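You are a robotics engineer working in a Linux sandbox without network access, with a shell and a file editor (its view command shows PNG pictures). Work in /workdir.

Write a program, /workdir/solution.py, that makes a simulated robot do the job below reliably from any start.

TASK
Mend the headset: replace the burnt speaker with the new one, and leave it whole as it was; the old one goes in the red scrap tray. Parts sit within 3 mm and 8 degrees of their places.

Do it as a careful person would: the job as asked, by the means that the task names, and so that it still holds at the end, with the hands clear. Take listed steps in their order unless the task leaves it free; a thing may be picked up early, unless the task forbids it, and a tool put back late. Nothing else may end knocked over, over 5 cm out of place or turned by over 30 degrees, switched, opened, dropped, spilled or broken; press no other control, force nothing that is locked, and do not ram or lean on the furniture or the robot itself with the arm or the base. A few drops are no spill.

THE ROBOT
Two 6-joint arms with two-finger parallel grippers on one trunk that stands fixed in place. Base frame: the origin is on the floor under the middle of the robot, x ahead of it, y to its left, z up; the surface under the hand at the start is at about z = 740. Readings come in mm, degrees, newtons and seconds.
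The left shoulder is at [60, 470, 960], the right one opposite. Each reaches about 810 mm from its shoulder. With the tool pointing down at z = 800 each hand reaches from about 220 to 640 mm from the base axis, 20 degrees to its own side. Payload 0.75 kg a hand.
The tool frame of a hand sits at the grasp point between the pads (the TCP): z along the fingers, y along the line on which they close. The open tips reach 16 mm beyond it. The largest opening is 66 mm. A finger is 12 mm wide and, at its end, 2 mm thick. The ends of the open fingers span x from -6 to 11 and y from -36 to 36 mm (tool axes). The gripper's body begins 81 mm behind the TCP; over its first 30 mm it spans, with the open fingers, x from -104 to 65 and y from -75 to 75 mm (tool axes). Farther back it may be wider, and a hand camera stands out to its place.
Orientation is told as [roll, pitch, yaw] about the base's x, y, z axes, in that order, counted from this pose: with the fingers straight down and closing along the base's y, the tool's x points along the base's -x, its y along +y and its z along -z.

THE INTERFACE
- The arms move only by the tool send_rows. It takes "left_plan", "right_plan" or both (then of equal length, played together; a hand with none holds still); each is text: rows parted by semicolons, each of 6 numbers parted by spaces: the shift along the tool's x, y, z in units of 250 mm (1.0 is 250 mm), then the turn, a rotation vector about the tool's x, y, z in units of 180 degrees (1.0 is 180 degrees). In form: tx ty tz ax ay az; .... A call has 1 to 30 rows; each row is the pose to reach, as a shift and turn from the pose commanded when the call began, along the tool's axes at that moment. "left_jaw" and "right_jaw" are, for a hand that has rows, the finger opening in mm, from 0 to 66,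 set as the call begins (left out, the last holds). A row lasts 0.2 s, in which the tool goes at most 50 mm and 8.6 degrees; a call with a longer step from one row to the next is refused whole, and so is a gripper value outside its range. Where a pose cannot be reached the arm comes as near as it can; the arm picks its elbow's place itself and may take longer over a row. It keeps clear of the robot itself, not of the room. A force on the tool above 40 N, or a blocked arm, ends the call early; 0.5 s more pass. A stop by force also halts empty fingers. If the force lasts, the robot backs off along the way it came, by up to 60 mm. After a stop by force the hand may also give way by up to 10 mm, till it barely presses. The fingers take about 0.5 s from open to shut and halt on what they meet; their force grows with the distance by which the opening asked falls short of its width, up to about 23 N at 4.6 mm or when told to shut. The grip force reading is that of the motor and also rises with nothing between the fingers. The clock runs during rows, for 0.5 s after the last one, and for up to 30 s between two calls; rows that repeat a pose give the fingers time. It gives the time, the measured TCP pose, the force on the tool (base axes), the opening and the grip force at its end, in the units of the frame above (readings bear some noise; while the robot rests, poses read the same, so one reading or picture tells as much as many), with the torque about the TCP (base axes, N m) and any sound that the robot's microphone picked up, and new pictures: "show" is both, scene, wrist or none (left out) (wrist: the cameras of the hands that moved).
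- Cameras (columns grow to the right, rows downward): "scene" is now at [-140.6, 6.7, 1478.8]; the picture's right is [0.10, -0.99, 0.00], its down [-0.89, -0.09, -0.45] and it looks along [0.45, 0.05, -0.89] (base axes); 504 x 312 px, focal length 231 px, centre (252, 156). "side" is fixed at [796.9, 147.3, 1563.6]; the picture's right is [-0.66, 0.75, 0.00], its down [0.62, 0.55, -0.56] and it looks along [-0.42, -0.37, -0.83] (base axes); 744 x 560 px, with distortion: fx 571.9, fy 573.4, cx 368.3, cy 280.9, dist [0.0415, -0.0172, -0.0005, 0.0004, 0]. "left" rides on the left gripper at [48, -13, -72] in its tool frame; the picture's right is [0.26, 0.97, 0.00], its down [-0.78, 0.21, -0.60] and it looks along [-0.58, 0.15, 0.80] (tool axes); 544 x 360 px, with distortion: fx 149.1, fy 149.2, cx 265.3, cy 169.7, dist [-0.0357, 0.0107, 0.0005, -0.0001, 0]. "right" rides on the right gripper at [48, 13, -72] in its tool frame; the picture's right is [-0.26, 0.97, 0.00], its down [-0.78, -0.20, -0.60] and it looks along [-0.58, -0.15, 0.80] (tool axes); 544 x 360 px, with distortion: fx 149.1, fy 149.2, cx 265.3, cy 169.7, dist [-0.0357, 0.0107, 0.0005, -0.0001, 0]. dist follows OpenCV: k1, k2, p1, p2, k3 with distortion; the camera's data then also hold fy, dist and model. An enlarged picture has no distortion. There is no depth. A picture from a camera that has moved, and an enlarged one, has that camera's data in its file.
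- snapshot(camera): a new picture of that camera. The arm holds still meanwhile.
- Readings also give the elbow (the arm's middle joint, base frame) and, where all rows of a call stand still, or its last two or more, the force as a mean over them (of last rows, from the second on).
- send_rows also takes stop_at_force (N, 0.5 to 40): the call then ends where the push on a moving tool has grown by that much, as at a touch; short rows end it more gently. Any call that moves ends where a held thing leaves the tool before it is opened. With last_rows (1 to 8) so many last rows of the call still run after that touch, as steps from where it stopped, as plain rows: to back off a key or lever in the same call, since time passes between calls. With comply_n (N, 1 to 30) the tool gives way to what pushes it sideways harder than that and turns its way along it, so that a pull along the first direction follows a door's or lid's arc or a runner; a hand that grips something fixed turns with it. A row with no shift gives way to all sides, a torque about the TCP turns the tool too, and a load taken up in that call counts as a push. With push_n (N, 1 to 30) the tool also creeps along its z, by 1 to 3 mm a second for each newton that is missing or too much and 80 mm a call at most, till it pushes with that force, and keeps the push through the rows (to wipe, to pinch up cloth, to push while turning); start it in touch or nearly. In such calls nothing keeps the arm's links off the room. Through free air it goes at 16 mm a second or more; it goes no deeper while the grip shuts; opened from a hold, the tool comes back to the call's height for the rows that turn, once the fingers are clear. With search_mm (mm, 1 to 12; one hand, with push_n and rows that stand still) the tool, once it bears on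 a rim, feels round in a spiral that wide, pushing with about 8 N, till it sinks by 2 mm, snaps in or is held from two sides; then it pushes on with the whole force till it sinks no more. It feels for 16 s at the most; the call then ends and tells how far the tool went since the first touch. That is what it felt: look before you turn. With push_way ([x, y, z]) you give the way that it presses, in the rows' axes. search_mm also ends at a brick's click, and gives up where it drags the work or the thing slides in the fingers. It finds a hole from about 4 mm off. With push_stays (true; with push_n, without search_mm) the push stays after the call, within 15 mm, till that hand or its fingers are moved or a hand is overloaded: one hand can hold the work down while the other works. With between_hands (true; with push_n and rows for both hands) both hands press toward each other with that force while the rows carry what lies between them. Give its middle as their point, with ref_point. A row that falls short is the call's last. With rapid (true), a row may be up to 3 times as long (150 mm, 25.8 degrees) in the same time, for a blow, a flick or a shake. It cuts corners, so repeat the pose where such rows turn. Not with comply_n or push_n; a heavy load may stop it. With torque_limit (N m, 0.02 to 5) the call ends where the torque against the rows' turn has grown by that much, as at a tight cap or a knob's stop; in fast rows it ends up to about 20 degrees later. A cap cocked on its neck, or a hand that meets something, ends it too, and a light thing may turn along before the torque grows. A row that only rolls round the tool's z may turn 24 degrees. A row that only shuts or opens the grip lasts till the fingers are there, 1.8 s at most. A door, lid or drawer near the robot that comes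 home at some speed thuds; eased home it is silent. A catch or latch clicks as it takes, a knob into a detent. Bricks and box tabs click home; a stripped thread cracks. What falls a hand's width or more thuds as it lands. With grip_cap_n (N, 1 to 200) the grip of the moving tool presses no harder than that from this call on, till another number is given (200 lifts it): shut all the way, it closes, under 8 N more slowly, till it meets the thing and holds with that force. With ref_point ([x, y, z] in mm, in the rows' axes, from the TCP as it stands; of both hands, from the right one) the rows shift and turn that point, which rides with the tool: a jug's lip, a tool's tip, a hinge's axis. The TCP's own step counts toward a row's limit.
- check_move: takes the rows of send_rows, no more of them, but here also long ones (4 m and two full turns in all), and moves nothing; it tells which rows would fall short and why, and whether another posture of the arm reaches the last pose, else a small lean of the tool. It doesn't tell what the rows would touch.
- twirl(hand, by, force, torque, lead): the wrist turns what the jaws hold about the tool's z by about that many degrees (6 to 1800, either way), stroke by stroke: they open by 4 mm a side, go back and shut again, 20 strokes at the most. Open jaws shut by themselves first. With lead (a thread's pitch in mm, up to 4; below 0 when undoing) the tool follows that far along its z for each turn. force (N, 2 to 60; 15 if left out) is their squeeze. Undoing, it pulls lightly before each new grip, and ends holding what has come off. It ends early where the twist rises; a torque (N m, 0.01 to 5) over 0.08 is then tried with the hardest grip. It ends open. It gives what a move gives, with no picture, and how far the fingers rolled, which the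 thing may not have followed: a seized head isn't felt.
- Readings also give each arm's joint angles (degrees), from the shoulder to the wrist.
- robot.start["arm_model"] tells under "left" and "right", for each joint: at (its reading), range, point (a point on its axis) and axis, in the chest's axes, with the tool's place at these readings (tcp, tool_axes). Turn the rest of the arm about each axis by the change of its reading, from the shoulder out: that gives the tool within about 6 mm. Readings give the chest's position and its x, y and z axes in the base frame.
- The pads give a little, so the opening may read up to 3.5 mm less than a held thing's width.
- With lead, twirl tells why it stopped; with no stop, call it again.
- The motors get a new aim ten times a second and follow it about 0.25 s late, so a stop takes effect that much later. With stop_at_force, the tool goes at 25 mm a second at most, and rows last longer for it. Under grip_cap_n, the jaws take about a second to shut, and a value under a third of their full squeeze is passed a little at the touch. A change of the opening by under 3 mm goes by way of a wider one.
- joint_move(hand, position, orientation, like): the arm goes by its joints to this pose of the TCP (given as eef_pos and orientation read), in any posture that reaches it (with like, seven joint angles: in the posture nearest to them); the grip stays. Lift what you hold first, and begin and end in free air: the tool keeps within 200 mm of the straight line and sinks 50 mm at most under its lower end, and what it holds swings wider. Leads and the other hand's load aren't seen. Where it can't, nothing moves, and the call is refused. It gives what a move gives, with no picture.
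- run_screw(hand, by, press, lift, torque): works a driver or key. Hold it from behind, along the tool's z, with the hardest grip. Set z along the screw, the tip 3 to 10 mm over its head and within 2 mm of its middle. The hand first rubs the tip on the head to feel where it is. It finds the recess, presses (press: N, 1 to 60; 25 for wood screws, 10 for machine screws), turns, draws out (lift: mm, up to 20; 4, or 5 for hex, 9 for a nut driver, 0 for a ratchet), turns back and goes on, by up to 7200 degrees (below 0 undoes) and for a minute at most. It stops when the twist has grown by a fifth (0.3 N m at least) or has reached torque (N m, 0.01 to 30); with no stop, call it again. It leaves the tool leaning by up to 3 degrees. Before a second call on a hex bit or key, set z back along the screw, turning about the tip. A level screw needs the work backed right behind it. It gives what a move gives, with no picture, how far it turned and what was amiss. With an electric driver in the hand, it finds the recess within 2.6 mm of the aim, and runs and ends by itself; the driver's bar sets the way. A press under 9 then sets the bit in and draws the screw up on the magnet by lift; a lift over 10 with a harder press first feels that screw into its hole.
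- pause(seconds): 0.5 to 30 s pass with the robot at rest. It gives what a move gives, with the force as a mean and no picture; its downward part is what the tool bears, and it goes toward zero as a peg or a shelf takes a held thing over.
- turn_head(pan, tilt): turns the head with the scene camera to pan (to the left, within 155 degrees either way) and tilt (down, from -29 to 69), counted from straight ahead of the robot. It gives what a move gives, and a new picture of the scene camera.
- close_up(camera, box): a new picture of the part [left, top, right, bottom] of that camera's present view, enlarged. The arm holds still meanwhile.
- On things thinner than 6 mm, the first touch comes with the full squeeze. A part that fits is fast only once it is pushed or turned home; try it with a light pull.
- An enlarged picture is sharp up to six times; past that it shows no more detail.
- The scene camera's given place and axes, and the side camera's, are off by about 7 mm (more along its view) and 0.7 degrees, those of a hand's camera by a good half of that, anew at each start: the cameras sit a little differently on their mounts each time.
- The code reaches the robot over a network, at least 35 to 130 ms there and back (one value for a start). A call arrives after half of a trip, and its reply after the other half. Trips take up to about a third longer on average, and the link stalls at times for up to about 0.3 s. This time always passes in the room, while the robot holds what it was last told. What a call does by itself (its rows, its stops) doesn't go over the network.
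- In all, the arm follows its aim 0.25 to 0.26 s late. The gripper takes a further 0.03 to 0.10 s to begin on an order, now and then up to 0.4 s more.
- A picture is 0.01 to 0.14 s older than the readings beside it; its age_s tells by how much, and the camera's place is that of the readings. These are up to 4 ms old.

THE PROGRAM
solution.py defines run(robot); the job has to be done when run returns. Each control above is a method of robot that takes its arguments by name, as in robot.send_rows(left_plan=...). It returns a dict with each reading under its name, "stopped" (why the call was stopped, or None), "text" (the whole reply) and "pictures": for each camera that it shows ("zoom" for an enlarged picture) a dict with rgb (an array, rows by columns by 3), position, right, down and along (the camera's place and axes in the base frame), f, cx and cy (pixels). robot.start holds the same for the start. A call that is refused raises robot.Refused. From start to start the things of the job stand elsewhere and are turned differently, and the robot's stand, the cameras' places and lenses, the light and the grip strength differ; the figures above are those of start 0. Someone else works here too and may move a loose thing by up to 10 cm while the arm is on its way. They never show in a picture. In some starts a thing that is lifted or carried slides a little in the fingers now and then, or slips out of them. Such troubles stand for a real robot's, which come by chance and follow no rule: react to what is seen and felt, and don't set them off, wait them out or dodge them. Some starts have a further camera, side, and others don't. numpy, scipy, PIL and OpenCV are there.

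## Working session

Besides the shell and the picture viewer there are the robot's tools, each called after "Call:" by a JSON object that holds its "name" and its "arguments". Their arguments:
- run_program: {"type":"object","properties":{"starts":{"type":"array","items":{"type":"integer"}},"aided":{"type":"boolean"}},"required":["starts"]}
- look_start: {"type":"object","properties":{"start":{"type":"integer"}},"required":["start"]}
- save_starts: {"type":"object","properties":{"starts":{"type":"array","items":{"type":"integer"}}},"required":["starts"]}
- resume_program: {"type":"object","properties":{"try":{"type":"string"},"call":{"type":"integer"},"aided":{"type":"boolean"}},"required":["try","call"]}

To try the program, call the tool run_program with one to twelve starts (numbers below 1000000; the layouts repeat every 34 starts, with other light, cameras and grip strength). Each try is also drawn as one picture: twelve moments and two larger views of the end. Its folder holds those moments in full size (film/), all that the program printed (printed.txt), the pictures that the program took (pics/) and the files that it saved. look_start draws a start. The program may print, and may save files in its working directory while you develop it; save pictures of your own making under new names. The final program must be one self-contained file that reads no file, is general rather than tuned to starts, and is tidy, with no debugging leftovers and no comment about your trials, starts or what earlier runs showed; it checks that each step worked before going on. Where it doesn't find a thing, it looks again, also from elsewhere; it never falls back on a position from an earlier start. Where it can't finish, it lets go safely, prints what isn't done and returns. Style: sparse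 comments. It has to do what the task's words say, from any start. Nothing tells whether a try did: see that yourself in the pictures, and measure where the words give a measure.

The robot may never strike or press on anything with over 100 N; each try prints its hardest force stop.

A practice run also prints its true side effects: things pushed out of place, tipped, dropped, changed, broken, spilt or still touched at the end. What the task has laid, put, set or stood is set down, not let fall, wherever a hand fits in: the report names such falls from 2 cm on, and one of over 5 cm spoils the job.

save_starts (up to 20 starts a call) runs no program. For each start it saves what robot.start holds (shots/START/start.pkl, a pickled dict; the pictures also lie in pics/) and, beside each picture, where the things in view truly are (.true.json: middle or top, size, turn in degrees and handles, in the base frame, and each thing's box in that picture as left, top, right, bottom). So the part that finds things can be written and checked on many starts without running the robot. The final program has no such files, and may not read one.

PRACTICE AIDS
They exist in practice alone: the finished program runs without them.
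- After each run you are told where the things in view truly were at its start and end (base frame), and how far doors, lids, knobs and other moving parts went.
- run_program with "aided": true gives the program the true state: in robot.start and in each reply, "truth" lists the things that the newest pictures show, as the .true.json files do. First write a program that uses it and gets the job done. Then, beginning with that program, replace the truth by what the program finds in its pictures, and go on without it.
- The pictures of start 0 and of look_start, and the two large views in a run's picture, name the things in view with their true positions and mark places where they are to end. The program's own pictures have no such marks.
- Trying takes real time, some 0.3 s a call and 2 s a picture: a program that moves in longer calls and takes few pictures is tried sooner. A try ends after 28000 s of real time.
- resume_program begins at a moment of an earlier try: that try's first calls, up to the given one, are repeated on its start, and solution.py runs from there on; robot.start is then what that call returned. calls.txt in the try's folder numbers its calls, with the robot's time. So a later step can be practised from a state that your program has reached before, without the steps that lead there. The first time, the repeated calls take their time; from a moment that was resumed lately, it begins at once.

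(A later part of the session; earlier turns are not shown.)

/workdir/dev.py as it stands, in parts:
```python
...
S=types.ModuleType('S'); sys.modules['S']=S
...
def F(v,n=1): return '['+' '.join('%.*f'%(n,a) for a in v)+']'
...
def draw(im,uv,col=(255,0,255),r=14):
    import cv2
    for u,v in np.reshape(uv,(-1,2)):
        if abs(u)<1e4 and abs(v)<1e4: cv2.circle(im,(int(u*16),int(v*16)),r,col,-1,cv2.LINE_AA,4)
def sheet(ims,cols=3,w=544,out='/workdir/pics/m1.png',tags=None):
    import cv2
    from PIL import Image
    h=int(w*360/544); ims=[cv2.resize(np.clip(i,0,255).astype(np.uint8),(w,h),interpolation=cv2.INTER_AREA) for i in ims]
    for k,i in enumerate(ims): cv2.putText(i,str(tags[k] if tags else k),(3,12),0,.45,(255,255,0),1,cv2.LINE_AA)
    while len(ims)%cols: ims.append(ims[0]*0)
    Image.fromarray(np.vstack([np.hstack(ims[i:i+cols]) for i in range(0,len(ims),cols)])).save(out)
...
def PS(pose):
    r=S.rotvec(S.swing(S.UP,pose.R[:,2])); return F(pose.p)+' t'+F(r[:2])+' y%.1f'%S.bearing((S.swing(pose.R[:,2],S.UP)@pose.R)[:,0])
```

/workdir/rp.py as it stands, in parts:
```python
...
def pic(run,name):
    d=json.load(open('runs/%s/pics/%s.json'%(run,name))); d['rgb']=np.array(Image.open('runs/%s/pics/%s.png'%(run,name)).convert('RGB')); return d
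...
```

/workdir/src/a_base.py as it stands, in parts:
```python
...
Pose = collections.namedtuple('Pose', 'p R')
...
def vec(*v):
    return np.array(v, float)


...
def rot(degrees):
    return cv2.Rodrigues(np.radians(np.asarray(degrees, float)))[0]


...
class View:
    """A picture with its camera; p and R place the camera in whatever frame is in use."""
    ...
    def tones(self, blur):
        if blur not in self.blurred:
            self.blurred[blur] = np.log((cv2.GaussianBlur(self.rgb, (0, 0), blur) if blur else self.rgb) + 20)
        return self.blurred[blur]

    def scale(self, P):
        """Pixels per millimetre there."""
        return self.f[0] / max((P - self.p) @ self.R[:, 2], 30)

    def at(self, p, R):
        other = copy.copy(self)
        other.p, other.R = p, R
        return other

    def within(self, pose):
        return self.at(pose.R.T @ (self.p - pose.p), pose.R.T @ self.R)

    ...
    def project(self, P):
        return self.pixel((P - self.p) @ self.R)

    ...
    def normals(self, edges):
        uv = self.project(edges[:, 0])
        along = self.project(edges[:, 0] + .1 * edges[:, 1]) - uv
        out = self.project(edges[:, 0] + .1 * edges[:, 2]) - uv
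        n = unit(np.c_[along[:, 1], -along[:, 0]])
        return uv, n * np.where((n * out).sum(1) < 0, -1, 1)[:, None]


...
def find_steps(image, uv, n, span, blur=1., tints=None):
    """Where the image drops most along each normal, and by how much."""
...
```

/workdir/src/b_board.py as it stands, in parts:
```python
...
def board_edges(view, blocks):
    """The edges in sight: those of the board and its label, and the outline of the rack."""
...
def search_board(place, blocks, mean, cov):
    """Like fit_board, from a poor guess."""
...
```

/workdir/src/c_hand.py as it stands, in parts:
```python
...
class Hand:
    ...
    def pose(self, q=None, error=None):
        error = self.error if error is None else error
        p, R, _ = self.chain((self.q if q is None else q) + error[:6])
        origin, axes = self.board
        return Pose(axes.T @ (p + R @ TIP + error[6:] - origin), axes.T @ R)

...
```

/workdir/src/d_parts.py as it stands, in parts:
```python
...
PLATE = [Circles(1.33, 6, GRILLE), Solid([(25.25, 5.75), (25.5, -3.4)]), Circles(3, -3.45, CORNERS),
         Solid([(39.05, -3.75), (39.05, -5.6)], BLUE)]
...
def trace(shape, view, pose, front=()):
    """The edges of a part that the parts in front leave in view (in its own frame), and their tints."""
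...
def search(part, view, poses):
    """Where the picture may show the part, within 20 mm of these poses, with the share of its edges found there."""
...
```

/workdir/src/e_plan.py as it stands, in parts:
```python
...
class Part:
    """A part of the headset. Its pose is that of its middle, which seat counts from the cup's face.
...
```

```bash
cd /workdir; sed -n 380,900p src/f_job.py
```

```text
    # ------------------------------------------------------------ taking and putting

    def plan(self, part, goal):
        here, there = (efforts(self.hands, part, pose, self.blocks(part)) for pose in (part.pose, goal))
        return choose(self.hands, part, goal, here + askew(part, 180), there)

    def plan_swing(self, part, upset):
        """A grip with the tips leaning back, from which the upset part can be swung up."""
        here = efforts(self.hands, upset, upset.pose, self.blocks()) + askew(upset, 360)
        leans = np.degrees(np.arcsin(holds(upset)[1][:, :1, 0, 2]))
        there = ((leans + 20).clip(0) / 6) ** 2 + 0 * here
        if part in self.pins:
            there += efforts(self.hands, part, self.slot(part), self.blocks()).min((1, 2), keepdims=True)
        return choose(self.hands, upset, upset.pose, here, there - there.min())

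    def measure(self, hand, part, doubt=WIDE):
        """Fit the part where it should be, in a close picture."""
        if part.where == 'rack':
            view = hand.zoom(part.rim(margin=26))
            return self.see_rack(view, doubt) and self.hole_filled(view, part)
        if part.where != 'cup':
            in_hole = part in self.pins and norm((part.pose.p - self.seat(part).p)[:2]) < 5 and self.in_cup(hand, part)
            return in_hole or self.identify(part, hand.zoom(part.rim(margin=12)))
        view = hand.zoom(part.rim(margin=26 if part in self.pins else max(48 - part.radius, 12)))
        if part is self.pad:
            pose, share = fit(PAD_ON_CUP, view, part.pose, doubt * (1, 1, 1, 1, 1, .1))
            if share > .45:
                self.set_cup(Pose(shifted(pose, -part.seat).p, self.cup.R))
            return share > .45
        seen = self.see_cup(view, doubt)
        if part is self.plate:
            return seen
        if part in self.pins:
            pose, share = fit(PIN[1:2], view, part.pose, (.6, .6, 1.8 if part.tugs else .4, 1, 1, .1))
        else:
            pose, share = fit(part.shape, view, part.pose, (2, 2, 2, 1.5, 1.5, .1))
        if share > .4:
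            part.pose = Pose(pose.p, part.pose.R)
        return share > .4 and (seen or part not in self.pins)

    def pick(self, part, plan):
        """Take the part as planned and draw it clear; gives the hand and the part's goal."""
        def over():
            p, R = compose(part.pose, inverse(grip.held))
            return Pose(vec(p[0], p[1], part.block()[3] + 3.5), R)
        for _ in range(5):
            grip, before = plan(), part.pose
            hand = grip.hand
            if hand is None or grip.cost > 150:
                raise Trouble('no hand gets at the %s' % part.name)
            self.stand_off(hand, over())
            if abs(hand.gap - part.opening) > 2:
                hand.grip(part.opening)
            self.look(hand)
            if not self.measure(hand, part):
                raise Lost
            if norm(part.pose.p - before.p) < 9 and norm(rotvec(part.pose.R @ before.R.T)) < 7:
                break
        if part.radius > 5:
            self.close_in(hand, over, 1.2)
        elif not self.close_in(hand, over, .9, lambda: self.measure(hand, part, NARROW) or self.measure(hand, part)):
            raise Lost
        # The pad is held best with the inner finger down on the screen.
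        deeper = 3 * (part is self.pad and norm((part.pose.p - self.cup.p)[:2]) < 10) + (part.lie is not None)
        if self.lower(hand, compose(part.pose, inverse(grip.held)).p[2] - deeper) > 2.5 + deeper:
            raise Lost
        if part in self.pins and self.measure(hand, part, 2 * NARROW):
            if abs(compose(inverse(hand.pose()), part.pose).p - grip.held.p)[0] > 2.2:
                raise Lost
        hand.grip(0, 25 if part.snaps else 15, 7)
        if not part.width - 4 < hand.gap < part.width + 3:
            raise Lost
        self.holding, loose = part, part.where == 'loose'
        self.held = compose(inverse(hand.pose()), part.pose)
        if part.snaps and norm(part.pose.p - self.seat(part).p) < 7:
            p, R = hand.pose()
            # A hard pull cocks the part, so a fresh grip is tried before a harder pull.
            part.tugs += 1
            if not self.work(hand, Pose(p + 20 * UP, R), 1, np.clip(6 + 3 * part.tugs, 11, 20)):
                hand.go(p + UP, R, straight=True)
                raise Lost
            heights = [5]
        else:
            heights = [8] if loose else [4, 9, 15]
        part.where = 'hand'
        self.rise(hand, heights)
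        return hand, grip.goal

    def release(self, hand, part):
        self.holding = None
        hand.grip(part.opening - 3)
        self.rise(hand, [5, part.height / 2 - part.hold + 14])

    def see_held(self, hand, view):
        """Measure how the part sits in the fingers."""
        part, local = self.holding, view.within(hand.pose())
        if part in self.pins:
            # A pin stays midway between the fingers, but it slides and swivels there.
            local.free = np.ones_like(local.free)
            for hull in FINGER:
                local.cover(on_finger(hull, np.sign(local.p[1]), hand.gap), 1)
            p, R = shifted(self.held, PIN_GRIP * UP)
            x = unit(np.cross((0, 1, 0), R[:, 2]))
            grip = Pose(p * (1, 0, 1), np.c_[x, (0, 1, 0), np.cross(x, (0, 1, 0))])
            local = local.within(grip)
            held, share = fit(HELD_PIN, local, HERE, (.5, .25, 1.2, 1, 7, .1), grain=(.5, 1, .6, 90, 2, 90))
            if share < .85:
                other = fit(HELD_PIN, local, HERE, (2.5, .25, 3, 1, 14, .1), grain=(.8, 1, .8, 90, 3.5, 90))
                held, share = other if other[1] > share + .1 else (held, share)
            held = shifted(compose(grip, held), -PIN_GRIP * UP)
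            held = Pose(held.p, swing(R[:, 2], held.R[:, 2]) @ R)
        else:
            turn = 1.5 if part is self.plate else .1
            held, share = fit(part.shape, local, self.held, (1.5, 1, 1.5, 2, 3, turn))
            if share < (.55 if part is self.pad else .75):
                held, share = max((held, share), fit(part.shape, local, self.held, (4, 2, 4, 4, 10, 3 * turn)),
                                  key=lambda result: result[1])
        if share > .4:
            self.held = held
        self.check_hold(hand)

    def aim(self, hand, goal):
        """The pose of the hand that puts the held part on the goal, upright as far as the arm can."""
        part = self.holding
        R = goal.R if part is self.plate else swing(part.pose.R[:, 2], goal.R[:, 2]) @ part.pose.R
        foot = UP * part.height / 2
        for share in (1, .7, .4, 0):
            turned = rot(share * rotvec(R @ part.pose.R.T)) @ part.pose.R
            pose = compose(Pose(goal.p + (turned - R) @ foot, turned), inverse(self.held))
            if hand.solve(pose.p + (STAND_OFF + part.depth) * hand.slant(*pose), pose.R) is not None:
                break
        return pose

    def set_down(self, hand, goal):
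        part = self.holding
        self.travel(hand, compose(Pose(goal.p + 20 * UP, goal.R), inverse(self.held)))
        self.look(hand)
        self.see_held(hand, hand.zoom(part.rim(margin=8)))
        p, R = self.aim(hand, goal)
        hand.heard = ''
        for height in (17, 10):
            hand.go(p + height * hand.slant(p, R), R)
        hand.glide(p + 5 * UP - hand.pose().p)
        self.lower(hand, p[2] - 7)
        hand.glide(.3 * UP)
        part.pose, part.where = Pose(part.pose.p, goal.R), 'loose'
        self.release(hand, part)
        if not self.measure(hand, part):
            raise Lost

    def ease(self, hand, goal):
        """Turn a held pin about its axis if the arm then reaches the goal better; tells whether it did."""
        p, R = self.aim(hand, goal)
        angles = np.arange(-6, 7) * 10.
        turns = np.array([[rot([0, 0, angle]) for angle in angles]])
        p, R = goal.p + turns @ (p - goal.p), turns @ R
        cost = (strain(hand, p, R) + crowding(self.holding, p, R, self.blocks(self.holding)))[0] + abs(angles) / 20
        if cost.min() < cost[6] - 2:
            self.stand_off(hand, Pose(p[0, cost.argmin()] + 13 * UP, R[0, cost.argmin()]))
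        return cost.min() < cost[6] - 2

    def insert(self, hand, goal, where):
        """Put the held part into the cup or the rack; tells whether it went in, and was let go."""
        part, is_pin = self.holding, self.holding in self.pins
        goal_of, see = (self.slot, self.see_rack) if where == 'rack' else (
            self.seat, self.track_cup if part.radius > 30 else self.see_cup)
        catch = part.snaps and where == 'cup'
        clear = UP * (part.depth + 3)

        def judge(doubt=NARROW):
            """See the part and its goal in one picture."""
            self.check_hold(hand)
            view = hand.zoom(np.r_[part.rim(margin=4), part.rim(goal_of(part), 21 if is_pin else 51 - part.radius)])
            self.see_held(hand, view)
            return any(see(view, d, [(part.shape, part.pose)]) for d in (doubt, WIDE))

        def over():
            p, R = self.aim(hand, goal_of(part))
            return Pose(p + clear, R)

        def off():
            judge()
            return shifted(part.pose, -UP * part.height / 3).p - shifted(goal_of(part), -UP * part.height / 3).p

        self.stand_off(hand, compose(Pose(goal.p + clear, goal.R), inverse(self.held)))
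        self.look(hand)
        judge(WIDE)
        if where == 'rack' and self.ease(hand, goal_of(part)):
            self.look(hand)
            judge(WIDE)
        for attempt in range(12 if is_pin else 6 if part is self.plate else 3):
            if attempt:
                self.rise(hand, [part.depth, part.depth + STAND_OFF])
                judge(2 * NARROW)
                # Later tries aim a little around the place that the pictures give.
                clear[:2] = .5 * attempt ** .5 * heading(bearing(hand.pose().R[:, 0]) + 137 * (attempt - 1))[:2]
            self.close_in(hand, over, .6 if is_pin or part is self.plate else .8, judge)
            home = Pose(vec(*hand.pose(hand.landed).p[:2], (over().p - clear)[2]), hand.pose().R)
            if part is self.plate:
                self.lower(hand, home.p[2] + 1, 3, 3)
            else:
                short = self.lower(hand, home.p[2] - 1.5, 3, 6.5 if is_pin else 4) - 1.5
            if 'snap' in hand.heard or part is self.pad:
                break
            if is_pin:
                # Held deep, a pin is in once the fingertips touch down.
                tips = hand.pose().p[2] - 5 * abs(home.R[2, 0]) - goal_of(part).p[2]
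                inside = short < (6.5 if catch else 4) or short < 7 and tips < 2
            else:
                miss = off()
                inside = miss[2] < (part.depth - 2 if catch else 4 if part is self.plate else 2) and norm(miss[:2]) < 2.5
            if inside and catch:
                self.work(hand, Pose(home.p - 4 * UP, home.R), -1, 12)
                if is_pin and attempt < 4 and 'snap' not in hand.heard:
                    inside = hand.pose().p[2] - home.p[2] < 1.5
            if inside:
                break
        else:
            if is_pin or part is self.plate:
                self.rise(hand, [part.depth, part.depth + 10])
                return False
        for _ in range(3 * (part is self.plate)):
            if norm(miss[:2]) > .55:
                hand.glide(-.8 * miss * (1, 1, 0))
                miss = off()
        part.where, part.pose = where, goal_of(part)
        self.release(hand, part)
        return True

    def press(self, hand, part):
        """Press a part home with the fingertips."""
        R = hand.pose().R
        p = shifted(self.seat(part), UP * part.height / 2).p - R @ vec(4.5 * np.sign(-R[2, 0]), 0, 0)
        over = Pose(p + 9 * UP, R)
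        self.stand_off(hand, over)
        hand.grip({self.pad: 66, self.screen: 30}.get(part, 0))
        self.close_in(hand, lambda: over, .8)
        self.lower(hand, p[2])
        self.work(hand, Pose(p - 4 * UP, R), -1, 24)
        self.rise(hand, [6, 18])
        hand.grip(part.opening)

    def seated(self, hand, part, slack=0.):
        """Whether a close picture shows the part in its place; if not, it counts as loose."""
        view = hand.zoom(part.rim(margin=26 if part in self.pins else max(52 - part.radius, 12)))
        part.where = 'loose'
        shape = PIN[:2] if part in self.pins else PAD_ON_CUP if part is self.pad else part.shape
        part.pose, share = fit(shape, view, part.pose, (1.5, 1.5, 2.5, 4, 4, 3 if part is self.plate else .1))
        front = [(shape, part.pose)]
        if part.radius > 30:
            self.track_cup(view, WIDE, front)
        elif any(self.see_cup(view, doubt, front) for doubt in (2 * NARROW, WIDE)):
            cradle = self.see_cradle(view, front)
            if cradle is not None:
                self.perch = self.cup.p - cradle
        p, R = compose(inverse(self.seat(part)), part.pose)
        aside = norm(p[:2]) + (.5 + .5 * abs(wrap(level(R)[1], 90))) * (part is self.plate)
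        if part.snaps and 'snap' in hand.heard or (share > .4 and aside < 2 + slack and p[2] < 1.5 + slack + part.snaps
                                                   and angle_between(R[:, 2], UP) < 2.5 + slack + 4 * part.snaps):
            part.where = 'cup'
            self.set_cup(shifted(part.pose, -part.seat) if part is self.plate else self.cup)
        return part.where == 'cup'

    def inspect(self, part):
        hand = self.plan(part, self.seat(part)).hand or self.hands[0]
        self.travel(hand, self.station(hand, self.cup.p, 805))
        hand.grip(66)
        hand.heard = ''
        self.look(hand)
        return self.seated(hand, part, .3)

    # ------------------------------------------------------------ the steps

    def carry(self, part, goal_of, finish):
        """Take a part and finish with it, finding it again wherever it gets lost."""
        self.last_place = part.pose.p
        for attempt in range(16):
            try:
                if part.where == 'upset':
                    self.right(part)
                    if part.where == 'rack' and finish == self.to_rack:
                        return
                elif finish(*self.pick(part, lambda goal=goal_of(): self.plan(part, goal))):
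                    return
            except Lost:
                self.recover(part, attempt)
            except Trouble:
                if self.holding or attempt > 5:
                    raise
                self.recover(part, attempt)
        raise Trouble('the %s does not stay in the fingers or in its place' % part.name)

    def recover(self, part, attempt):
        """Get the hand clear and look for the part again."""
        stays = part.where in ('cup', 'rack') and (self.holding or attempt % 2 == 0)
        opening, self.holding = (self.holding or part).opening, None
        hand = min(self.hands, key=lambda hand: (not hand.out, norm(hand.shoulder() - self.last_place)))
        if hand.gap < opening - 4:
            hand.grip(opening)
        p, R = hand.pose()
        hand.go(vec(p[0], p[1], max(p[2], 835)), R, straight=True)
        hand.grip(66)
        if stays:
            part.pose = self.seat(part) if part.where == 'cup' else self.slot(part)
            self.look(hand)
        else:
            self.locate(part, hand)

    def topple(self, pin):
        """Bring a pin that stands on its head to a free place, and push it over."""
        goal = self.parking(pin, room=32)
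        hand, goal = self.pick(pin, lambda: self.plan(pin, goal))
        self.set_down(hand, goal)
        hand.glide(-10 * UP)
        for _ in range(3):
            hand.glide(8 * hand.pose().R[:, 1])
        raise Lost

    def right(self, part):
        """Turn an upset part the right way up, or else lay it where that can be done."""
        upset = part.upset
        if upset.shape is FLIPPED_PIN:
            self.topple(upset)
        options = [(self.plan_swing(part, upset).cost, None, None)]
        forms = [upset] + [upset.like(width=19, opening=36, lie=90)] * (part in self.pins)
        for hands in (self.hands[:1], self.hands[1:], self.hands) * bool(options[0][0] > 10):
            for yaw in range(0, 360, 40):
                goal = Pose(self.parking(upset, hands, 30).p, rot([0, 0, yaw]))
                after = min(self.plan_swing(part, upset.like(pose=goal)).cost, 40)
                options += [(self.plan(form, goal).cost + after + form.width / 3, form, goal) for form in forms]
        _, form, goal = min(options, key=lambda option: option[0])
        if form:
            self.set_down(*self.pick(form, lambda: self.plan(form, goal)))
            upset.pose = form.pose
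            return
        hand, _ = self.pick(upset, lambda: self.plan_swing(part, upset))
        self.holding, self.held, part.where = part, compose(self.held, LAID), 'hand'
        self.swing_up(hand)
        self.to_rack(hand)

    def swing_up(self, hand):
        """Stand the held pin up: the board's far edge holds its tip while the hand draws back."""
        def upright():
            return bearing(-self.held.R[[2, 0], 2])

        def look():
            self.see_held(hand, hand.zoom(self.holding.rim(margin=8)))
            return shifted(self.held, -9.5 * UP)
        edge = BOARD_MIDDLE + (BOARD_SIZE[0] / 2, 245 if hand.side == 'left' else -240, -3)
        R = tool(0, np.clip(upright() - 42, 24, 36))
        self.stand_off(hand, Pose(edge + (18, 0, 12), R))
        self.look(hand)
        start = Pose(edge + (7, 0, 0) - R @ look().p, R)
        self.close_in(hand, lambda: start, 1.5)
        hand.grip(0, 3)
        for _ in range(26):
            tip = compose(hand.pose(), look()).p
            if upright() < 27 or tip[0] < edge[0] - 8:
                break
            hand.glide(vec(-1.5, 0, np.clip((edge - tip)[2], -1, 2)))
        hand.grip(0, 25)
        hand.go(hand.pose().p + (4, 0, 0), R)
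        self.rise(hand, [22])
        look()
        if not -5 < upright() < 42:
            self.set_down(hand, self.parking(self.holding, [hand]))
            raise Lost

    def parking(self, part, hands=None, room=24):
        """A free place on the board that these hands reach well; if none are given, the hand that reaches the part."""
        spots = grid((BOARD_SIZE / 2 - max(part.radius, 20) - 8) // 10 * 10, (10, 10)) + BOARD_MIDDLE[:2]
        blocks = np.r_[self.blocks(part), [(0, 0, 50, 0), (*LABEL[:2], 25, 0), (*RACK[:2] - (0, 40), 40, 0),
                                           (*RACK[:2] + (0, 40), 40, 0), (*self.tray[:2], 62, 0)]]
        free = (np.linalg.norm(spots[:, None] - blocks[:, :2], axis=-1) - blocks[:, 2]).min(1) - part.radius

        def far(hand, P):
            return ((np.linalg.norm(P - hand.shoulder()[:2], axis=-1) - 530 + 15 * (room - 24)).clip(0) / 30) ** 2
        if hands:
            cost = sum(far(hand, spots) for hand in hands)
        else:
            cost = np.min([far(hand, part.pose.p[:2]) + far(hand, spots) for hand in self.hands], 0)
        best = spots[(cost + np.linalg.norm(spots, axis=1) / 60 + ((room - free).clip(0) / 3) ** 2).argmin()]
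        return Pose(vec(*best, BOARD_Z + part.height / 2), rot([0, 0, level(part.pose.R)[1]]))

    def lay_aside(self, part):
        def finish(hand, goal):
            self.set_down(hand, goal)
            return True
        self.carry(part, lambda: self.parking(part), finish)

    def rack_pins(self):
        costs = np.zeros((4, 4))
        for k, pin in enumerate(self.pins):
            blocks = self.blocks(pin)
            here = efforts(self.hands, pin, pin.pose, blocks)
            for hole in range(4):
                self.slots[pin] = hole
                there = efforts(self.hands, pin, self.slot(pin), blocks)
                costs[k, hole] = (here.min(-1) + there.min(-1)).min()
        order = min(itertools.permutations(range(4)), key=lambda holes: (costs[range(4), holes] ** 2).sum())
        self.slots = dict(zip(self.pins, order))
        for pin in self.pins:
            self.carry(pin, lambda: self.slot(pin), self.to_rack)

    def to_rack(self, hand, goal=None):
        pin = self.holding
        if goal is None:
            turn = bearing(self.slot(pin).p - hand.shoulder()) - bearing(-hand.pose().R[:, 0])
            goal = Pose(self.slot(pin).p, rot([0, 0, level(pin.pose.R)[1] + turn]))
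        if not self.insert(hand, goal, 'rack'):
            self.set_down(hand, self.parking(pin, [hand]))
            return False
        if not self.measure(hand, pin):
            pin.where = 'loose'
            raise Lost
        return True

    def scrap(self, part):
        def goal_of():
            return Pose(self.tray + UP * part.height / 2, np.eye(3))

        def finish(hand, goal):
            for _ in range(3):
                self.travel(hand, compose(Pose(goal_of().p + 35 * UP, goal.R), inverse(self.held)))
                tray, _ = find_tray(self.look(hand), self.tray[:2], (130, 130))
                if tray is None:
                    raise Trouble('the scrap tray is gone')
                moved_by, self.tray = norm(tray - self.tray), tray
                if moved_by < 12:
                    break
            self.set_down(hand, Pose(goal_of().p, goal.R))
            return norm((part.pose.p - self.tray)[:2]) < 28
        self.carry(part, goal_of, finish)

    def put_back(self, part):
        def finish(hand, goal):
            if self.insert(hand, goal, 'cup'):
                if part.snaps and 'snap' not in hand.heard:
                    self.press(hand, part)
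                self.seated(hand, part, .2 * attempt)
            elif part in self.pins:
                self.to_rack(hand)
            else:
                self.set_down(hand, self.parking(part, [hand]))
            return True
        for attempt in range(6):
            self.carry(part, lambda: self.seat(part), finish)
            if part.where == 'cup':
                return
            if part is self.plate or part is self.gasket and attempt:
                self.clear_cup(part)
            elif part.where == 'rack' and all(pin.where == 'rack' for pin in self.pins):
                self.clear_cup(self.plate)
                self.put_back(self.plate)
        raise Trouble('the %s does not go into its place' % part.name)

    def clear_cup(self, part):
        """Lay the part aside, and see to it that the one under it sits right."""
        if norm((part.pose.p - self.cup.p)[:2]) < 45 + part.radius:
            self.lay_aside(part)
        under = self.gasket if part is self.plate else self.new
        if not self.inspect(under):
            self.put_back(under)

    def steps(self):
        yield 'find the headset, the tray and the new speaker', self.survey
        for part in (self.pad, self.screen):
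            yield 'take off the ' + part.name, lambda part=part: self.lay_aside(part)
        yield 'pull the pins', self.rack_pins
        for part in (self.plate, self.gasket):
            yield 'take off the ' + part.name, lambda part=part: self.lay_aside(part)
        yield 'put the burnt speaker in the tray', lambda: self.scrap(self.old)
        for part in (self.new, self.gasket, self.plate, *self.pins[::-1], self.screen, self.pad):
            yield 'fit the ' + part.name, lambda part=part: self.put_back(part)

    def let_go(self):
        hand = next((hand for hand in self.hands if hand.out), None)
        try:
            if self.holding:
                self.rise(hand, [10])
                self.set_down(hand, self.parking(self.holding, [hand]))
        except (Lost, Trouble):
            hand.grip(60)
        try:
            self.withdraw()
        except Trouble as trouble:
            print('The hand is not clear: %s.' % trouble)


def run(robot):
    job = Job(robot)
    steps = list(job.steps())
    try:
        while steps:
            steps[0][1]()
            steps.pop(0)
    except Trouble as trouble:
        print('Stopped: %s. Not done: %s.' % (trouble, '; '.join(name for name, _ in steps)))
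    job.let_go()
```

```bash
cd /workdir; cat stub.py; cat devrun.py; cat dev.py; cat rp.py; cat ev.py | head -60; ls runs | tail -30
```

```text
import sys; sys.path.insert(0,'/workdir')
import devrun
def run(robot): devrun.main(robot)
"""Instrumented run of src/* (logs to dev.txt, views to views.pkl)."""
from dev import *
import cv2,time,traceback,functools
STATE=dict(job=None,C=None,depth=0,n=0,t=0)
def truth(reply):
    if 'truth' in reply and STATE['C'] is not None:
        STATE['T']=[(t['name'],np.array(t['centre'])-STATE['C'],t.get('tilt'),t.get('yaw')) for t in reply['truth'] if 'centre' in t]
KEY={'ear pad':'ear pad','dust screen':'screen','pin':'pin','plate':'plate','gasket':'gasket','burnt speaker':'burnt','new speaker':'new speaker'}
def tstr(part):
    c=[t for t in STATE.get('T',()) if KEY[part.name] in t[0]]
    if not c: return ''
    t=min(c,key=lambda t:S.norm(t[1]-part.pose.p)); return ' TRUE %s t%s y%s'%(F(t[1],0),t[2],t[3])
def L(*a): log('%6.1f'%STATE['t']+' '*STATE['depth'],*a)
class Robot:
    def __init__(s,r): s.r=r; s.Refused=r.Refused; s.start=r.start
    def __getattr__(s,n):
        f=getattr(s.r,n)
        def g(**k):
            STATE['n']+=1
            if STATE['n']>STATE.get('cap',2600): raise RuntimeError('call cap')
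            try: r=f(**k)
            except s.Refused as e: L('REFUSED',n,e); raise
            STATE['t']=r.get('time',STATE['t'])
            if n in('snapshot','close_up','turn_head'): truth(r)
            extra=' | '.join(l for l in r['text'].split('\n') if l.startswith('heard'))
            if r.get('stopped') or extra: L('!!',r.get('stopped') or '',extra)
            return r
        return g
def store(tag,view,h=None):
    v=S.copy.copy(view); v.rgb=cv2.imencode('.jpg',np.round(v.rgb/v.gain).clip(0,255).astype(np.uint8),[1,95,cv2.IMWRITE_JPEG_SAMPLING_FACTOR,cv2.IMWRITE_JPEG_SAMPLING_FACTOR_444])[1]
    v.free=np.packbits(v.free>.5,axis=1); v.packed=True; v.blurred={}
    d=dict(tag=tag,view=v,truth=STATE.get('T'),fits=[],time=STATE['t'])
    if h is not None: d.update(pose=h.pose(),q=h.q.copy(),gap=h.gap,side=h.side,error=h.error.copy(),mount=h.mount)
    flush(); STATE['pending']=d; STATE['k']=STATE.get('k',-1)+1; STATE['view']=view
def flush():
    d=STATE.pop('pending',None)
    if d:
        with open('views.pkl','ab') as f: pickle.dump(d,f)
def wrapm(cls,name,after=None,before=None):
    f=getattr(cls,name)
    @functools.wraps(f)
    def g(self,*a,**k):
        if before: before(self,*a,**k); STATE['depth']+=1
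        try: r=f(self,*a,**k)
        except Exception as e:
            if before: L('raised',type(e).__name__,e)
            raise
        finally:
            if before: STATE['depth']-=1
        if after: after(self,r,*a,**k)
        return r
    setattr(cls,name,g)
def shape_name(sh):
    for n in('PAD','PAD_ON_CUP','SCREEN','GASKET','SPEAKER','PIN','HELD_PIN','LYING_PIN','FLIPPED_PIN','PLATE','CUP','CRADLE','RACK_TOP'):
        full=getattr(S,n)
        if sh is full: return n
        for i,pc in enumerate(full):
            if pc is sh[0]: return n+('' if len(sh)==len(full) else '[%d:%d]'%(i,i+len(sh)))
    return 'RACK_TOP'
def instrument():
    H,J=S.Hand,S.Job
    wrapm(H,'go',lambda h,r,p,R,force=None,straight=False:L(h.side[0],'go',F(p),'miss',F(r),'' if force is None else 'f%.1f'%force,'F%s'%F(h.reply[h.side+'_contact_force'],0) if force else ''))
    dr=H.drive; go=H.go
    def drive(h,c):
        q0,c0,t0=h.q.copy(),h.command.copy(),STATE['t']; dr(h,c)
        with open('moves.pkl','ab') as f: pickle.dump(dict(side=h.side,q0=q0,c0=c0,c=c,q=h.q.copy(),t0=t0,t=STATE['t'],go=STATE.get('go'),sag=h.sag,J=h.chain(h.q)[2],F=h.reply[h.side+'_contact_force'],gap=h.gap),f)
    def go2(h,p,R,force=None,straight=False):
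        STATE['go']=(h.solve(p,R),force,straight); return go(h,p,R,force,straight)
    H.drive=drive; H.go=go2
    gl=H.glide
    def glide(h,step,loaded=False):
        p=h.pose(h.landed).p; STATE['go']=(h.q,'glide',0); gl(h,step,loaded); L(h.side[0],'glide',F(step),'miss',F(h.pose().p-p-step),'at',F(h.pose().p),'LOADED' if loaded else '')
    H.glide=glide
    wrapm(J,'hole_filled',lambda j,r,*a:L('hole filled',r))
    wrapm(H,'grip',lambda h,r,gap,*a:L('grip',gap,'->',h.gap))
    wrapm(H,'calibrate',lambda h,r:L('calib',r,F(h.mount[0])))
    def lk(h,v): store('look',v,h); L('look #%d'%STATE['k'],'%.2f'%h.agree,'jump',F(h.pose().p-STATE['p0']))
    f=H.look
    def look(h,*a): STATE['p0']=h.pose().p; v=f(h,*a); lk(h,v); return v
    H.look=look
    wrapm(H,'zoom',lambda h,v,P:(store('zoom',v,h),L('zoom #%d'%STATE['k'],'call',STATE['n'])))
    wrapm(J,'head_zoom',lambda j,v,P:(store('head',v),L('headzoom #%d'%STATE['k'])))
    fit=S.fit; search=S.search
    def fit2(shape,view,pose,doubt,front=(),**k):
        r=fit(shape,view,pose,doubt,front,**k)
        if not STATE.get('quiet'):
            v=STATE['view']; T=S.compose(S.Pose(v.p,v.R),S.inverse(S.Pose(view.p,view.R))); P=S.compose(T,r[0])
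            L('  fit',shape_name(shape),PS(P),'d',F(r[0].p-pose.p),'q%.2f'%r[1])
            if 'pending' in STATE: STATE['pending']['fits'].append((shape_name(shape),P,r[1],S.compose(T,pose)))
        return r
    def search2(*a):
        STATE['quiet']=1; r=search(*a); STATE['quiet']=0; L('  search',' '.join('%s%.2f'%(F(p.p,0),q) for p,q in sorted(r,key=lambda r:-r[1])[:4])); return r
    S.fit=fit2; S.search=search2
    ft=S.find_tray
    def ft2(*a):
        r=ft(*a); L('  tray',r[0] is not None and F(r[0]),'%.2f'%r[1],[F(t[1],0) for t in STATE.get('T',()) if 'tray' in t[0]]); return r
    S.find_tray=ft2
    def planned(j,g,part,goal):
        if g.hand:
            p,R=S.compose(part.pose,S.inverse(g.held)); STATE.get('mute') or L('plan',g.hand.side,'cost %.1f yaw %.0f lean %.0f'%(g.cost,S.bearing(-R[:,0]),np.degrees(np.arcsin(-R[2,0]))),'off',F(p-part.pose.p),'goal',F(goal.p))
    wrapm(J,'plan',planned)
    wrapm(J,'plan_swing',lambda j,g,part,u:planned(j,g,u,u.pose))
    wrapm(J,'right',before=lambda j,p:(L('RIGHT',PS(p.upset.pose)+tstr(p.upset)),STATE.update(mute=1)))
    wrapm(J,'topple',before=lambda j,p:L('TOPPLE'))
    wrapm(J,'swing_up',lambda j,r,h:L('swung'),before=lambda j,h:L('SWING'))
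    wrapm(J,'in_hole',lambda j,r,h,v,p:L('standing',r,p.where))
    wrapm(J,'hunt',lambda j,p,*a:L('hunt',p and (shape_name(p.shape),PS(p.pose)+tstr(p))))
    mt=J.match
    def match(j,p,v,near):
        STATE['quiet']=1; r=mt(j,p,v,near); STATE['quiet']=0; L('  match',shape_name(p.shape),PS(r[1]),'q%.2f'%r[0])
        if 'pending' in STATE: STATE['pending']['fits'].append((shape_name(p.shape),r[1],r[0],near))
        return r
    J.match=match
    wrapm(J,'ease',lambda j,r,*a:r and L('EASED'))
    for n in('pick','locate','press'): wrapm(J,n,before=lambda j,*a,n=n:(STATE.update(mute=0),L(n.upper(),[x.name for x in a if isinstance(x,S.Part)])))
    wrapm(J,'let_go',before=lambda j:L('LET GO'))
    wrapm(J,'carry',before=lambda j,p,*a:L('=== CARRY',p.name,'call',STATE['n']))
    for n in('set_down','insert','close_in','inspect','clear_cup'): wrapm(J,n,before=lambda j,*a,n=n:L(n.upper()))
    wrapm(J,'work',lambda j,r,*a:L('work ->',r),lambda j,h,pose,way,lim:L('work',way,lim))
    wrapm(J,'lower',lambda j,r,*a:L('lowered, short %.1f'%r))
    wrapm(J,'measure',lambda j,r,h,p,*a:L('measure',r,PS(p.pose)+tstr(p)))
    wrapm(J,'see_held',lambda j,r,h,v:L('held',F(j.held.p),'up %.0f'%S.bearing(-j.held.R[[2,0],2]),PS(j.holding.pose)+tstr(j.holding)))
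    wrapm(J,'seated',lambda j,r,h,p,*a:L('SEATED',r,PS(p.pose)+tstr(p),'cup',PS(j.cup),'perch',F(j.perch)))
def main(robot,body=None):
    for t in robot.start.get('truth',()):
        if t['name']=='black ear pad' and STATE['C'] is None: STATE['C']=np.array(t['centre'])*[1,1,0]
    instrument(); t0=time.time()
    try: (body or S.run)(Robot(robot))
    except Exception: log(traceback.format_exc()); print(traceback.format_exc()[-600:])
    flush(); log('END real %.0f s, calls %d'%(time.time()-t0,STATE['n']))
def inject(job,rng,wanted,span=(1,14)):
    """Let each wanted part slip once, some moves after it was lifted."""
    H=S.Hand; dr=H.drive; left={}
    def drive(h,c):
        dr(h,c); p=job.holding
        if p is not None and p.where=='hand' and wanted(p):
            left.setdefault(p,rng.integers(*span)); left[p]-=1
            if left[p]==0:
                L('INJECT',p.name,PS(S.compose(h.pose(),job.held)))
                h.read(h.rows(np.zeros((4,6)),**{h.side+'_jaw':min(66,p.width+8)})); h.read(h.rows(np.zeros((4,6)),**{h.side+'_jaw':0}))
    H.drive=drive
    return left
"""dev helpers: exec the src parts into one namespace, log pictures, checkpoint."""
import glob,pickle,sys,types,os
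import numpy as np
np.set_printoptions(precision=2,suppress=True,linewidth=220)
S=types.ModuleType('S'); sys.modules['S']=S
for f in sorted(glob.glob('/workdir/src/*.py')): exec(compile(open(f).read(),f,'exec'),S.__dict__)
def log(*a):
    with open('dev.txt','a') as f: print(*a,file=f)
def F(v,n=1): return '['+' '.join('%.*f'%(n,a) for a in v)+']'
def st(h,tag=''):
    p,R=h.pose(); r=h.reply
    extra=' | '.join(l for l in r['text'].split('\n') if not l.startswith(('left','right','time','chest','head')))
    log(f"{r['time']:.1f}",h.side[0],tag,F(p),'off',F(h.q-h.command),'F',F(r[h.side+'_contact_force'],0),'gap',h.gap,r['stopped'] or '',extra)
def keep(tag,view,h=None,**kw):
    v=S.copy.copy(view); v.rgb=np.round(v.rgb/v.gain).astype(np.uint8); v.free=np.packbits(v.free>.5,axis=1); v.packed=True; v.blurred={}
    d=dict(tag=tag,view=v,**kw)
    if h is not None: d.update(pose=h.pose(),q=h.q.copy(),gap=h.gap,side=h.side,error=h.error.copy(),mount=h.mount,time=h.reply['time'])
    with open('views.pkl','ab') as f: pickle.dump(d,f)
    return view
def views(run,want=None):
    out=[]
    if not run.startswith('runs'): run=sorted(glob.glob('/workdir/runs/%s*'%run),key=len)[0]
    with open(run+'/views.pkl','rb') as f:
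        k=-1
        while True:
            try: d=pickle.load(f)
            except EOFError: return out
            k+=1; d['k']=k
            if want and not want(d): continue
            v=d['view']
            if v.rgb.ndim<3: v.rgb=S.cv2.imdecode(v.rgb,1)
            if getattr(v,'packed',False): v.free=np.unpackbits(v.free,axis=1)[:,:v.rgb.shape[1]]
            if not hasattr(v,'gain'): v.gain=np.array([.85,.8,.8])
            v.rgb=v.rgb.astype(np.float32)*np.float32(v.gain); v.free=v.free.astype(np.float32); v.blurred={}; out.append(d)
class P(pickle.Pickler):
    def persistent_id(s,o): return 'robot' if o is s.robot else None
def save(name,obj,robot,t=None):
    with open(name+'.ckpt','wb') as f: p=P(f); p.robot=robot; p.dump(obj)
    log('CHECKPOINT',name,t)
def restore(path,robot):
    u=pickle.Unpickler(open('/workdir/runs/'+path+'.ckpt','rb')); u.persistent_load=lambda i:robot
    return u.load()
def draw(im,uv,col=(255,0,255),r=14):
    import cv2
    for u,v in np.reshape(uv,(-1,2)):
        if abs(u)<1e4 and abs(v)<1e4: cv2.circle(im,(int(u*16),int(v*16)),r,col,-1,cv2.LINE_AA,4)
def sheet(ims,cols=3,w=544,out='/workdir/pics/m1.png',tags=None):
    import cv2
    from PIL import Image
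    h=int(w*360/544); ims=[cv2.resize(np.clip(i,0,255).astype(np.uint8),(w,h),interpolation=cv2.INTER_AREA) for i in ims]
    for k,i in enumerate(ims): cv2.putText(i,str(tags[k] if tags else k),(3,12),0,.45,(255,255,0),1,cv2.LINE_AA)
    while len(ims)%cols: ims.append(ims[0]*0)
    Image.fromarray(np.vstack([np.hstack(ims[i:i+cols]) for i in range(0,len(ims),cols)])).save(out)
def overlay(view,shape,pose,hidden=(),im=None,col=(0,255,0)):
    if im is None: im=np.ascontiguousarray((255*(view.rgb.clip(0,255)/255)**.8).astype(np.uint8))
    e=S.trace(shape,view,pose,hidden)[0]
    if len(e): draw(im,view.project(e[:,0]@pose.R.T+pose.p),col,12)
    return im
def PS(pose):
    r=S.rotvec(S.swing(S.UP,pose.R[:,2])); return F(pose.p)+' t'+F(r[:2])+' y%.1f'%S.bearing((S.swing(pose.R[:,2],S.UP)@pose.R)[:,0])
from dev import *
import json
from PIL import Image
def pic(run,name):
    d=json.load(open('runs/%s/pics/%s.json'%(run,name))); d['rgb']=np.array(Image.open('runs/%s/pics/%s.png'%(run,name)).convert('RGB')); return d
if __name__=='__main__':
    run='049_start115'; ims=[]
    for a,b in (('862_left','863_zoom'),('891_left','892_zoom')):
        v=S.View(pic(run,a)); z=S.View(pic(run,b),v.gain); print(a,'gain',v.gain,'cam',v.p-[423,20,0])
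        o=S.vec(423,20,0); z=z.at(z.p-o,z.R)
        best=[]
        for dz in (-12,0,12):
          for yaw in (0,):
            best+=S.search(S.Part('p',S.PLATE,39,12,0*S.UP,0,0,0,0,turns=(0,-15,15)),z,[S.Pose(S.vec(1+dx,188+dy,757+dz),S.rot([0,0,yaw])) for dx in(-10,10) for dy in (-10,10)])
        best.sort(key=lambda r:-r[1]); print([(PS(p),round(q,2)) for p,q in best[:3]])
        ims.append(overlay(z,S.PLATE,best[0][0]))
    for n in sorted(glob.glob('runs/%s/pics/*_left.png'%run),key=lambda f:int(os.path.basename(f).split('_')[0])):
        k=int(os.path.basename(n).split('_')[0])
        if 780<k<870: d=pic(run,os.path.basename(n)[:-4]); ims.append(d['rgb']*1.3); print(k,np.array(d['position'])-[423,20,0])
    sheet(ims,3,544)
"""ev.py RUN [starts]: compact events"""
import sys,glob,re
for d in sorted(glob.glob('/workdir/runs/%s_*'%sys.argv[1]),key=lambda d:int(d.split('start')[1])):
    if sys.argv[2:] and d.split('start')[1] not in sys.argv[2:]: continue
    out=[];cur=None;pops=0
    for n,l in enumerate(open(d+'/dev.txt'),1):
        if 'CARRY' in l: cur=[re.sub('ear |dust |speaker','',l.split('CARRY')[1].split('call')[0]).strip()+'@%d'%n]; out.append(cur); k=0; continue
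        if cur is None: continue
        e=None
        if 'heard' in l:
            e=','.join(re.findall(r'heard: (\w+)',l))
            if e in('pop','snap'): e=None; cur[0]+='*'
        if 'left the tool' in l or 'held thing' in l: e='SLIP'
        elif 'passed its limit' in l: e='FORCE'
        elif '!!' in l and 'heard' not in l: e='stop'
        elif 'raised' in l and not cur[-1].startswith(l.split()[2][:4]): e=l.split()[2][:4]
        elif 'SEATED False' in l: e='unseated'
        elif 'PRESS' in l: e='press'; k=-99
        elif 'LOCATE' in l: e='locate'
        elif 'REFUSED' in l: e='refused'
        elif 'INSERT' in l: k=0
        elif 'PICK' in l: k=-99
        elif 'CLOSE_IN' in l:
            k+=1
            if k>1: e='again'
        elif 'INSPECT' in l: e='inspect'
        elif 'INJECT' in l: e='INJ'
        elif 'RIGHT' in l: e='right'
        elif 'TOPPLE' in l: e='topple'
        elif 'SWING' in l: e='swing'
        elif 'EASED' in l: e='eased'
        elif 'work -> False' in l: e='nogive'
        if e: cur.append('%s:%d'%(e,n))
    print('##',d.split('_')[-1],' '.join(c[0] + ('('+' '.join(c[1:14])+(' ..' if len(c)>14 else '')+')' if len(c)>1 else '') for c in out if len(c)>1 or (c[0].startswith(('pin','pad','screen')) and '*' not in c[0])))
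046_start12
046_start16
046_start17
046_start18
046_start2
046_start20
046_start24
046_start27
046_start3
046_start31
046_start8
047_start0
047_start1
047_start11
047_start12
047_start18
047_start2
047_start27
047_start3
048_start0
048_start1
048_start12
048_start2
048_start20
048_start24
048_start27
048_start5
049_start104
049_start109
049_start115
```

```bash
cd /workdir; cat > t9.py <<'EOF'
from rp import *
run='049_start115'; ims=[]
import cv2
for a,b in (('862_left','863_zoom'),('891_left','892_zoom')):
    v=S.View(pic(run,a)); z=S.View(pic(run,b),v.gain); o=S.vec(423,20,0); z=z.at(z.p-o,z.R)
    best=[]
    for dz in (-12,0,12):
        best+=S.search(S.Part('p',S.PLATE,39,12,0*S.UP,0,0,0,0,turns=(0,-15,15)),z,[S.Pose(S.vec(1+dx,188+dy,757+dz),np.eye(3)) for dx in(-10,10) for dy in (-10,10)])
    best.sort(key=lambda r:-r[1]); pose=best[0][0]; print(PS(pose),best[0][1],'scale',z.scale(pose.p),'cam',z.p)
    im=np.ascontiguousarray((255*(z.rgb.clip(0,255)/255)**.8).astype(np.uint8)); im=cv2.resize(im,None,fx=2,fy=2)
    for k,pc in enumerate(S.PLATE):
        e,t=S.trace([pc],z,pose,[(S.PLATE[:k],pose)] if k else [])
        uv,n=z.within(pose).normals(e); sc=z.scale(pose.p); span=max(.4*sc,1.5)
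        seen,drop=S.find_steps(z.tones(0),uv,n,span,max(1,span/6),t)
        ok=(drop>.06)&(abs(((seen-uv)*n).sum(1))<max(.8,.25*sc))
        print(k,len(e),ok.sum(),np.median(drop).round(3))
        draw(im,uv[ok]*2+.5,(0,255,0),20); draw(im,uv[~ok]*2+.5,(255,0,0),20)
    ims.append(im)
sheet(ims,2,1000)
EOF
python3 t9.py
```

```text
[-3.7 198.6 758.5] t[0.5 3.9] y1.0 0.6009852216748769 scale 2.537824445859542 cam [-36.9 233.6 866.8]
0 216 105 1.011
1 80 48 0.136
2 30 15 0.407
3 80 72 0.205
[-2.1 198.9 757.5] t[0.5 3.6] y1.2 0.7154046997389034 scale 3.3662375753490568 cam [-46.4 239.6 839.6]
0 216 181 0.942
1 65 22 0.088
2 36 11 0.186
3 66 54 0.252
```

View /workdir/pics/m1.png

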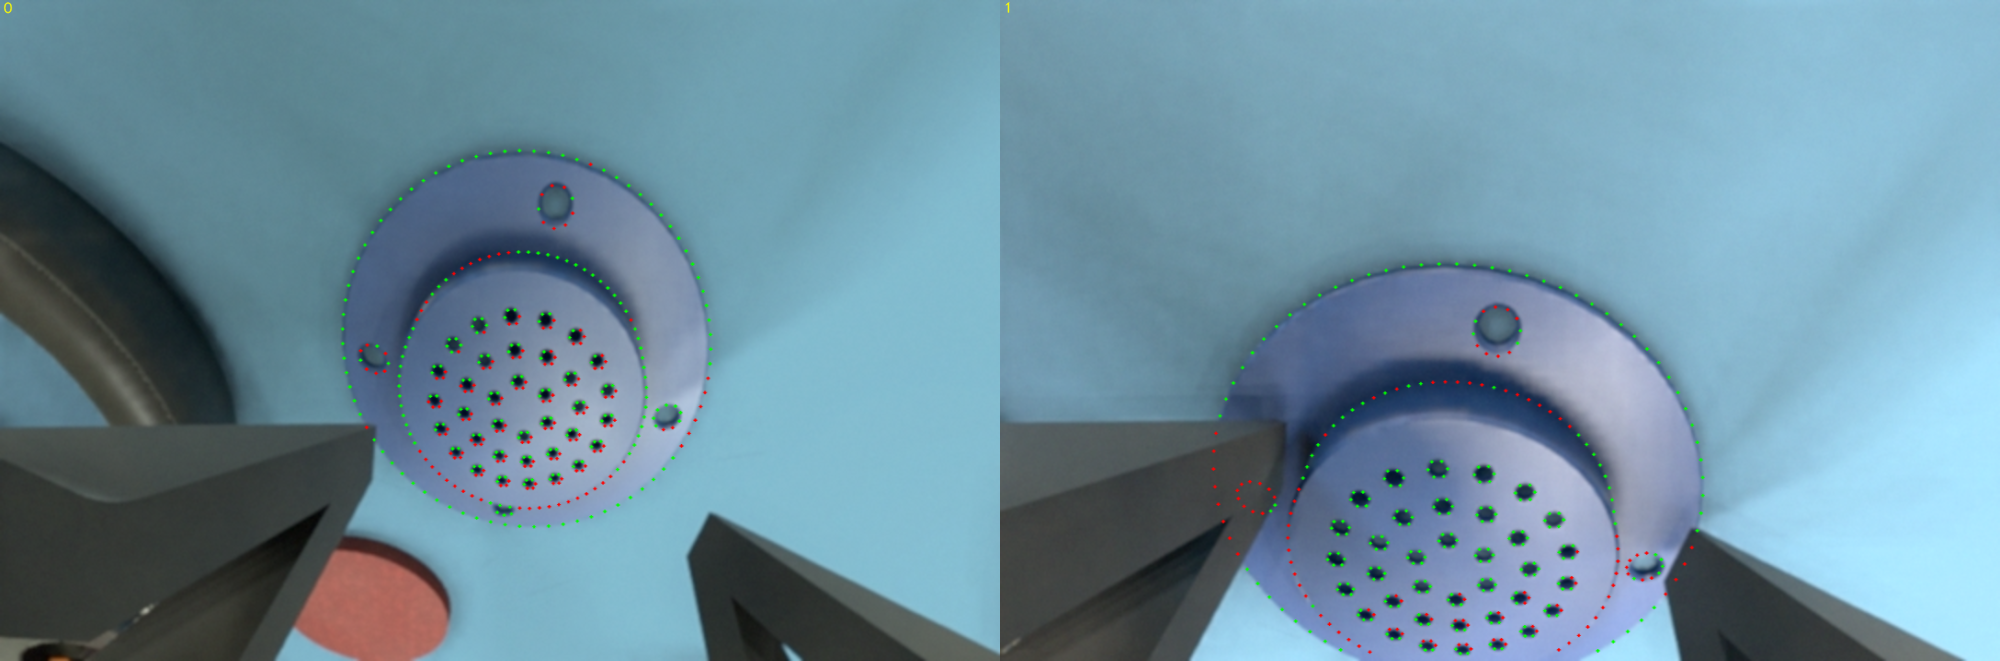

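```bash
cd /workdir; ls runs/049_start115 | head; sed -n '1,6p;860,866p' runs/049_start115/calls.txt | cut -c1-330; cat runs/049_start115/pics/863_zoom.json; cat runs/049_start115/printed.txt | head
```

```text
calls.txt
film
film.png
pics
printed.txt
solution.py
1 2.1 s joint_move
2 3.9 s joint_move
3 5.2 s turn_head
4 5.7 s close_up
5 5.8 s close_up
6 6.7 s close_up
860 747.4 s snapshot
861 749.1 s joint_move
862 750.4 s send_rows
863 750.7 s snapshot
864 751.1 s close_up
865 753.1 s joint_move
866 754.0 s joint_move
{"position": [386.1, 253.6, 866.8], "right": [0.5527, 0.8292, -0.0822], "down": [0.6171, -0.341, 0.709], "along": [0.56, -0.4427, -0.7003], "f": 279.0, "cx": 288.9, "cy": 327.2, "age_s": 0.028}Stopped: the plate does not stay in the fingers or in its place. Not done: fit the plate; fit the pin; fit the pin; fit the pin; fit the pin; fit the dust screen; fit the ear pad.
```

```bash
cd /workdir; cat > t10.py <<'EOF'
from rp import *
run='049_start115'; ims=[]; tags=[]
import cv2
o=S.vec(423,20,0)
names=sorted(glob.glob('runs/%s/pics/*_left.png'%run),key=lambda f:int(os.path.basename(f).split('_')[0]))
for n in names:
    k=int(os.path.basename(n).split('_')[0])
    if not 770<k<895: continue
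    v=S.View(pic(run,os.path.basename(n)[:-4])); v=v.at(v.p-o,v.R); v.free[int(.88*360):]=0
    place=lambda x:v.at(v.p+x[:3],S.rot(x[3:])@v.R)
    x,H,agree=S.search_board(place,S.HEADSET,np.zeros(6),np.diag(S.vec(8,8,8,3,3,3)**2))
    w=place(x); n_e=sum(map(len,S.board_edges(w,S.HEADSET)))
    print(k,F(v.p,0),'x',F(x),'agree',agree,n_e,'gain',F(v.gain,2))
    im=np.ascontiguousarray(v.rgb.clip(0,255).astype(np.uint8))
    for e in S.board_edges(w,S.HEADSET): draw(im,w.project(e[:,0]),(255,0,255),10)
    ims.append(im); tags.append(k)
sheet(ims[:12],3,600,tags=tags)
EOF
python3 t10.py
```

```text
862 [-37 234 867] x [4.4 -11.9 13.5 -1.3 -6.4 -3.2] agree 58 267 gain [1.30 1.34 1.28]
869 [-75 234 914] x [4.9 -15.3 26.0 -0.3 -4.1 -1.5] agree 98 307 gain [1.43 1.40 1.39]
871 [-37 182 897] x [-1.3 -6.7 -5.1 -0.3 -3.4 -1.5] agree 89 233 gain [1.38 1.36 1.32]
877 [-21 237 897] x [-2.0 -4.8 -6.4 0.2 -4.2 -1.7] agree 83 159 gain [1.58 1.50 1.47]
880 [-74 211 899] x [7.7 -21.9 25.4 -0.5 -3.3 -1.6] agree 86 306 gain [1.36 1.33 1.30]
888 [-36 212 922] x [-0.7 -6.1 -4.4 0.0 -3.5 -1.4] agree 122 249 gain [1.38 1.33 1.30]
891 [-46 240 840] x [-0.7 -7.3 -3.1 -0.3 -3.4 -2.0] agree 50 174 gain [1.70 1.63 1.60]
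```

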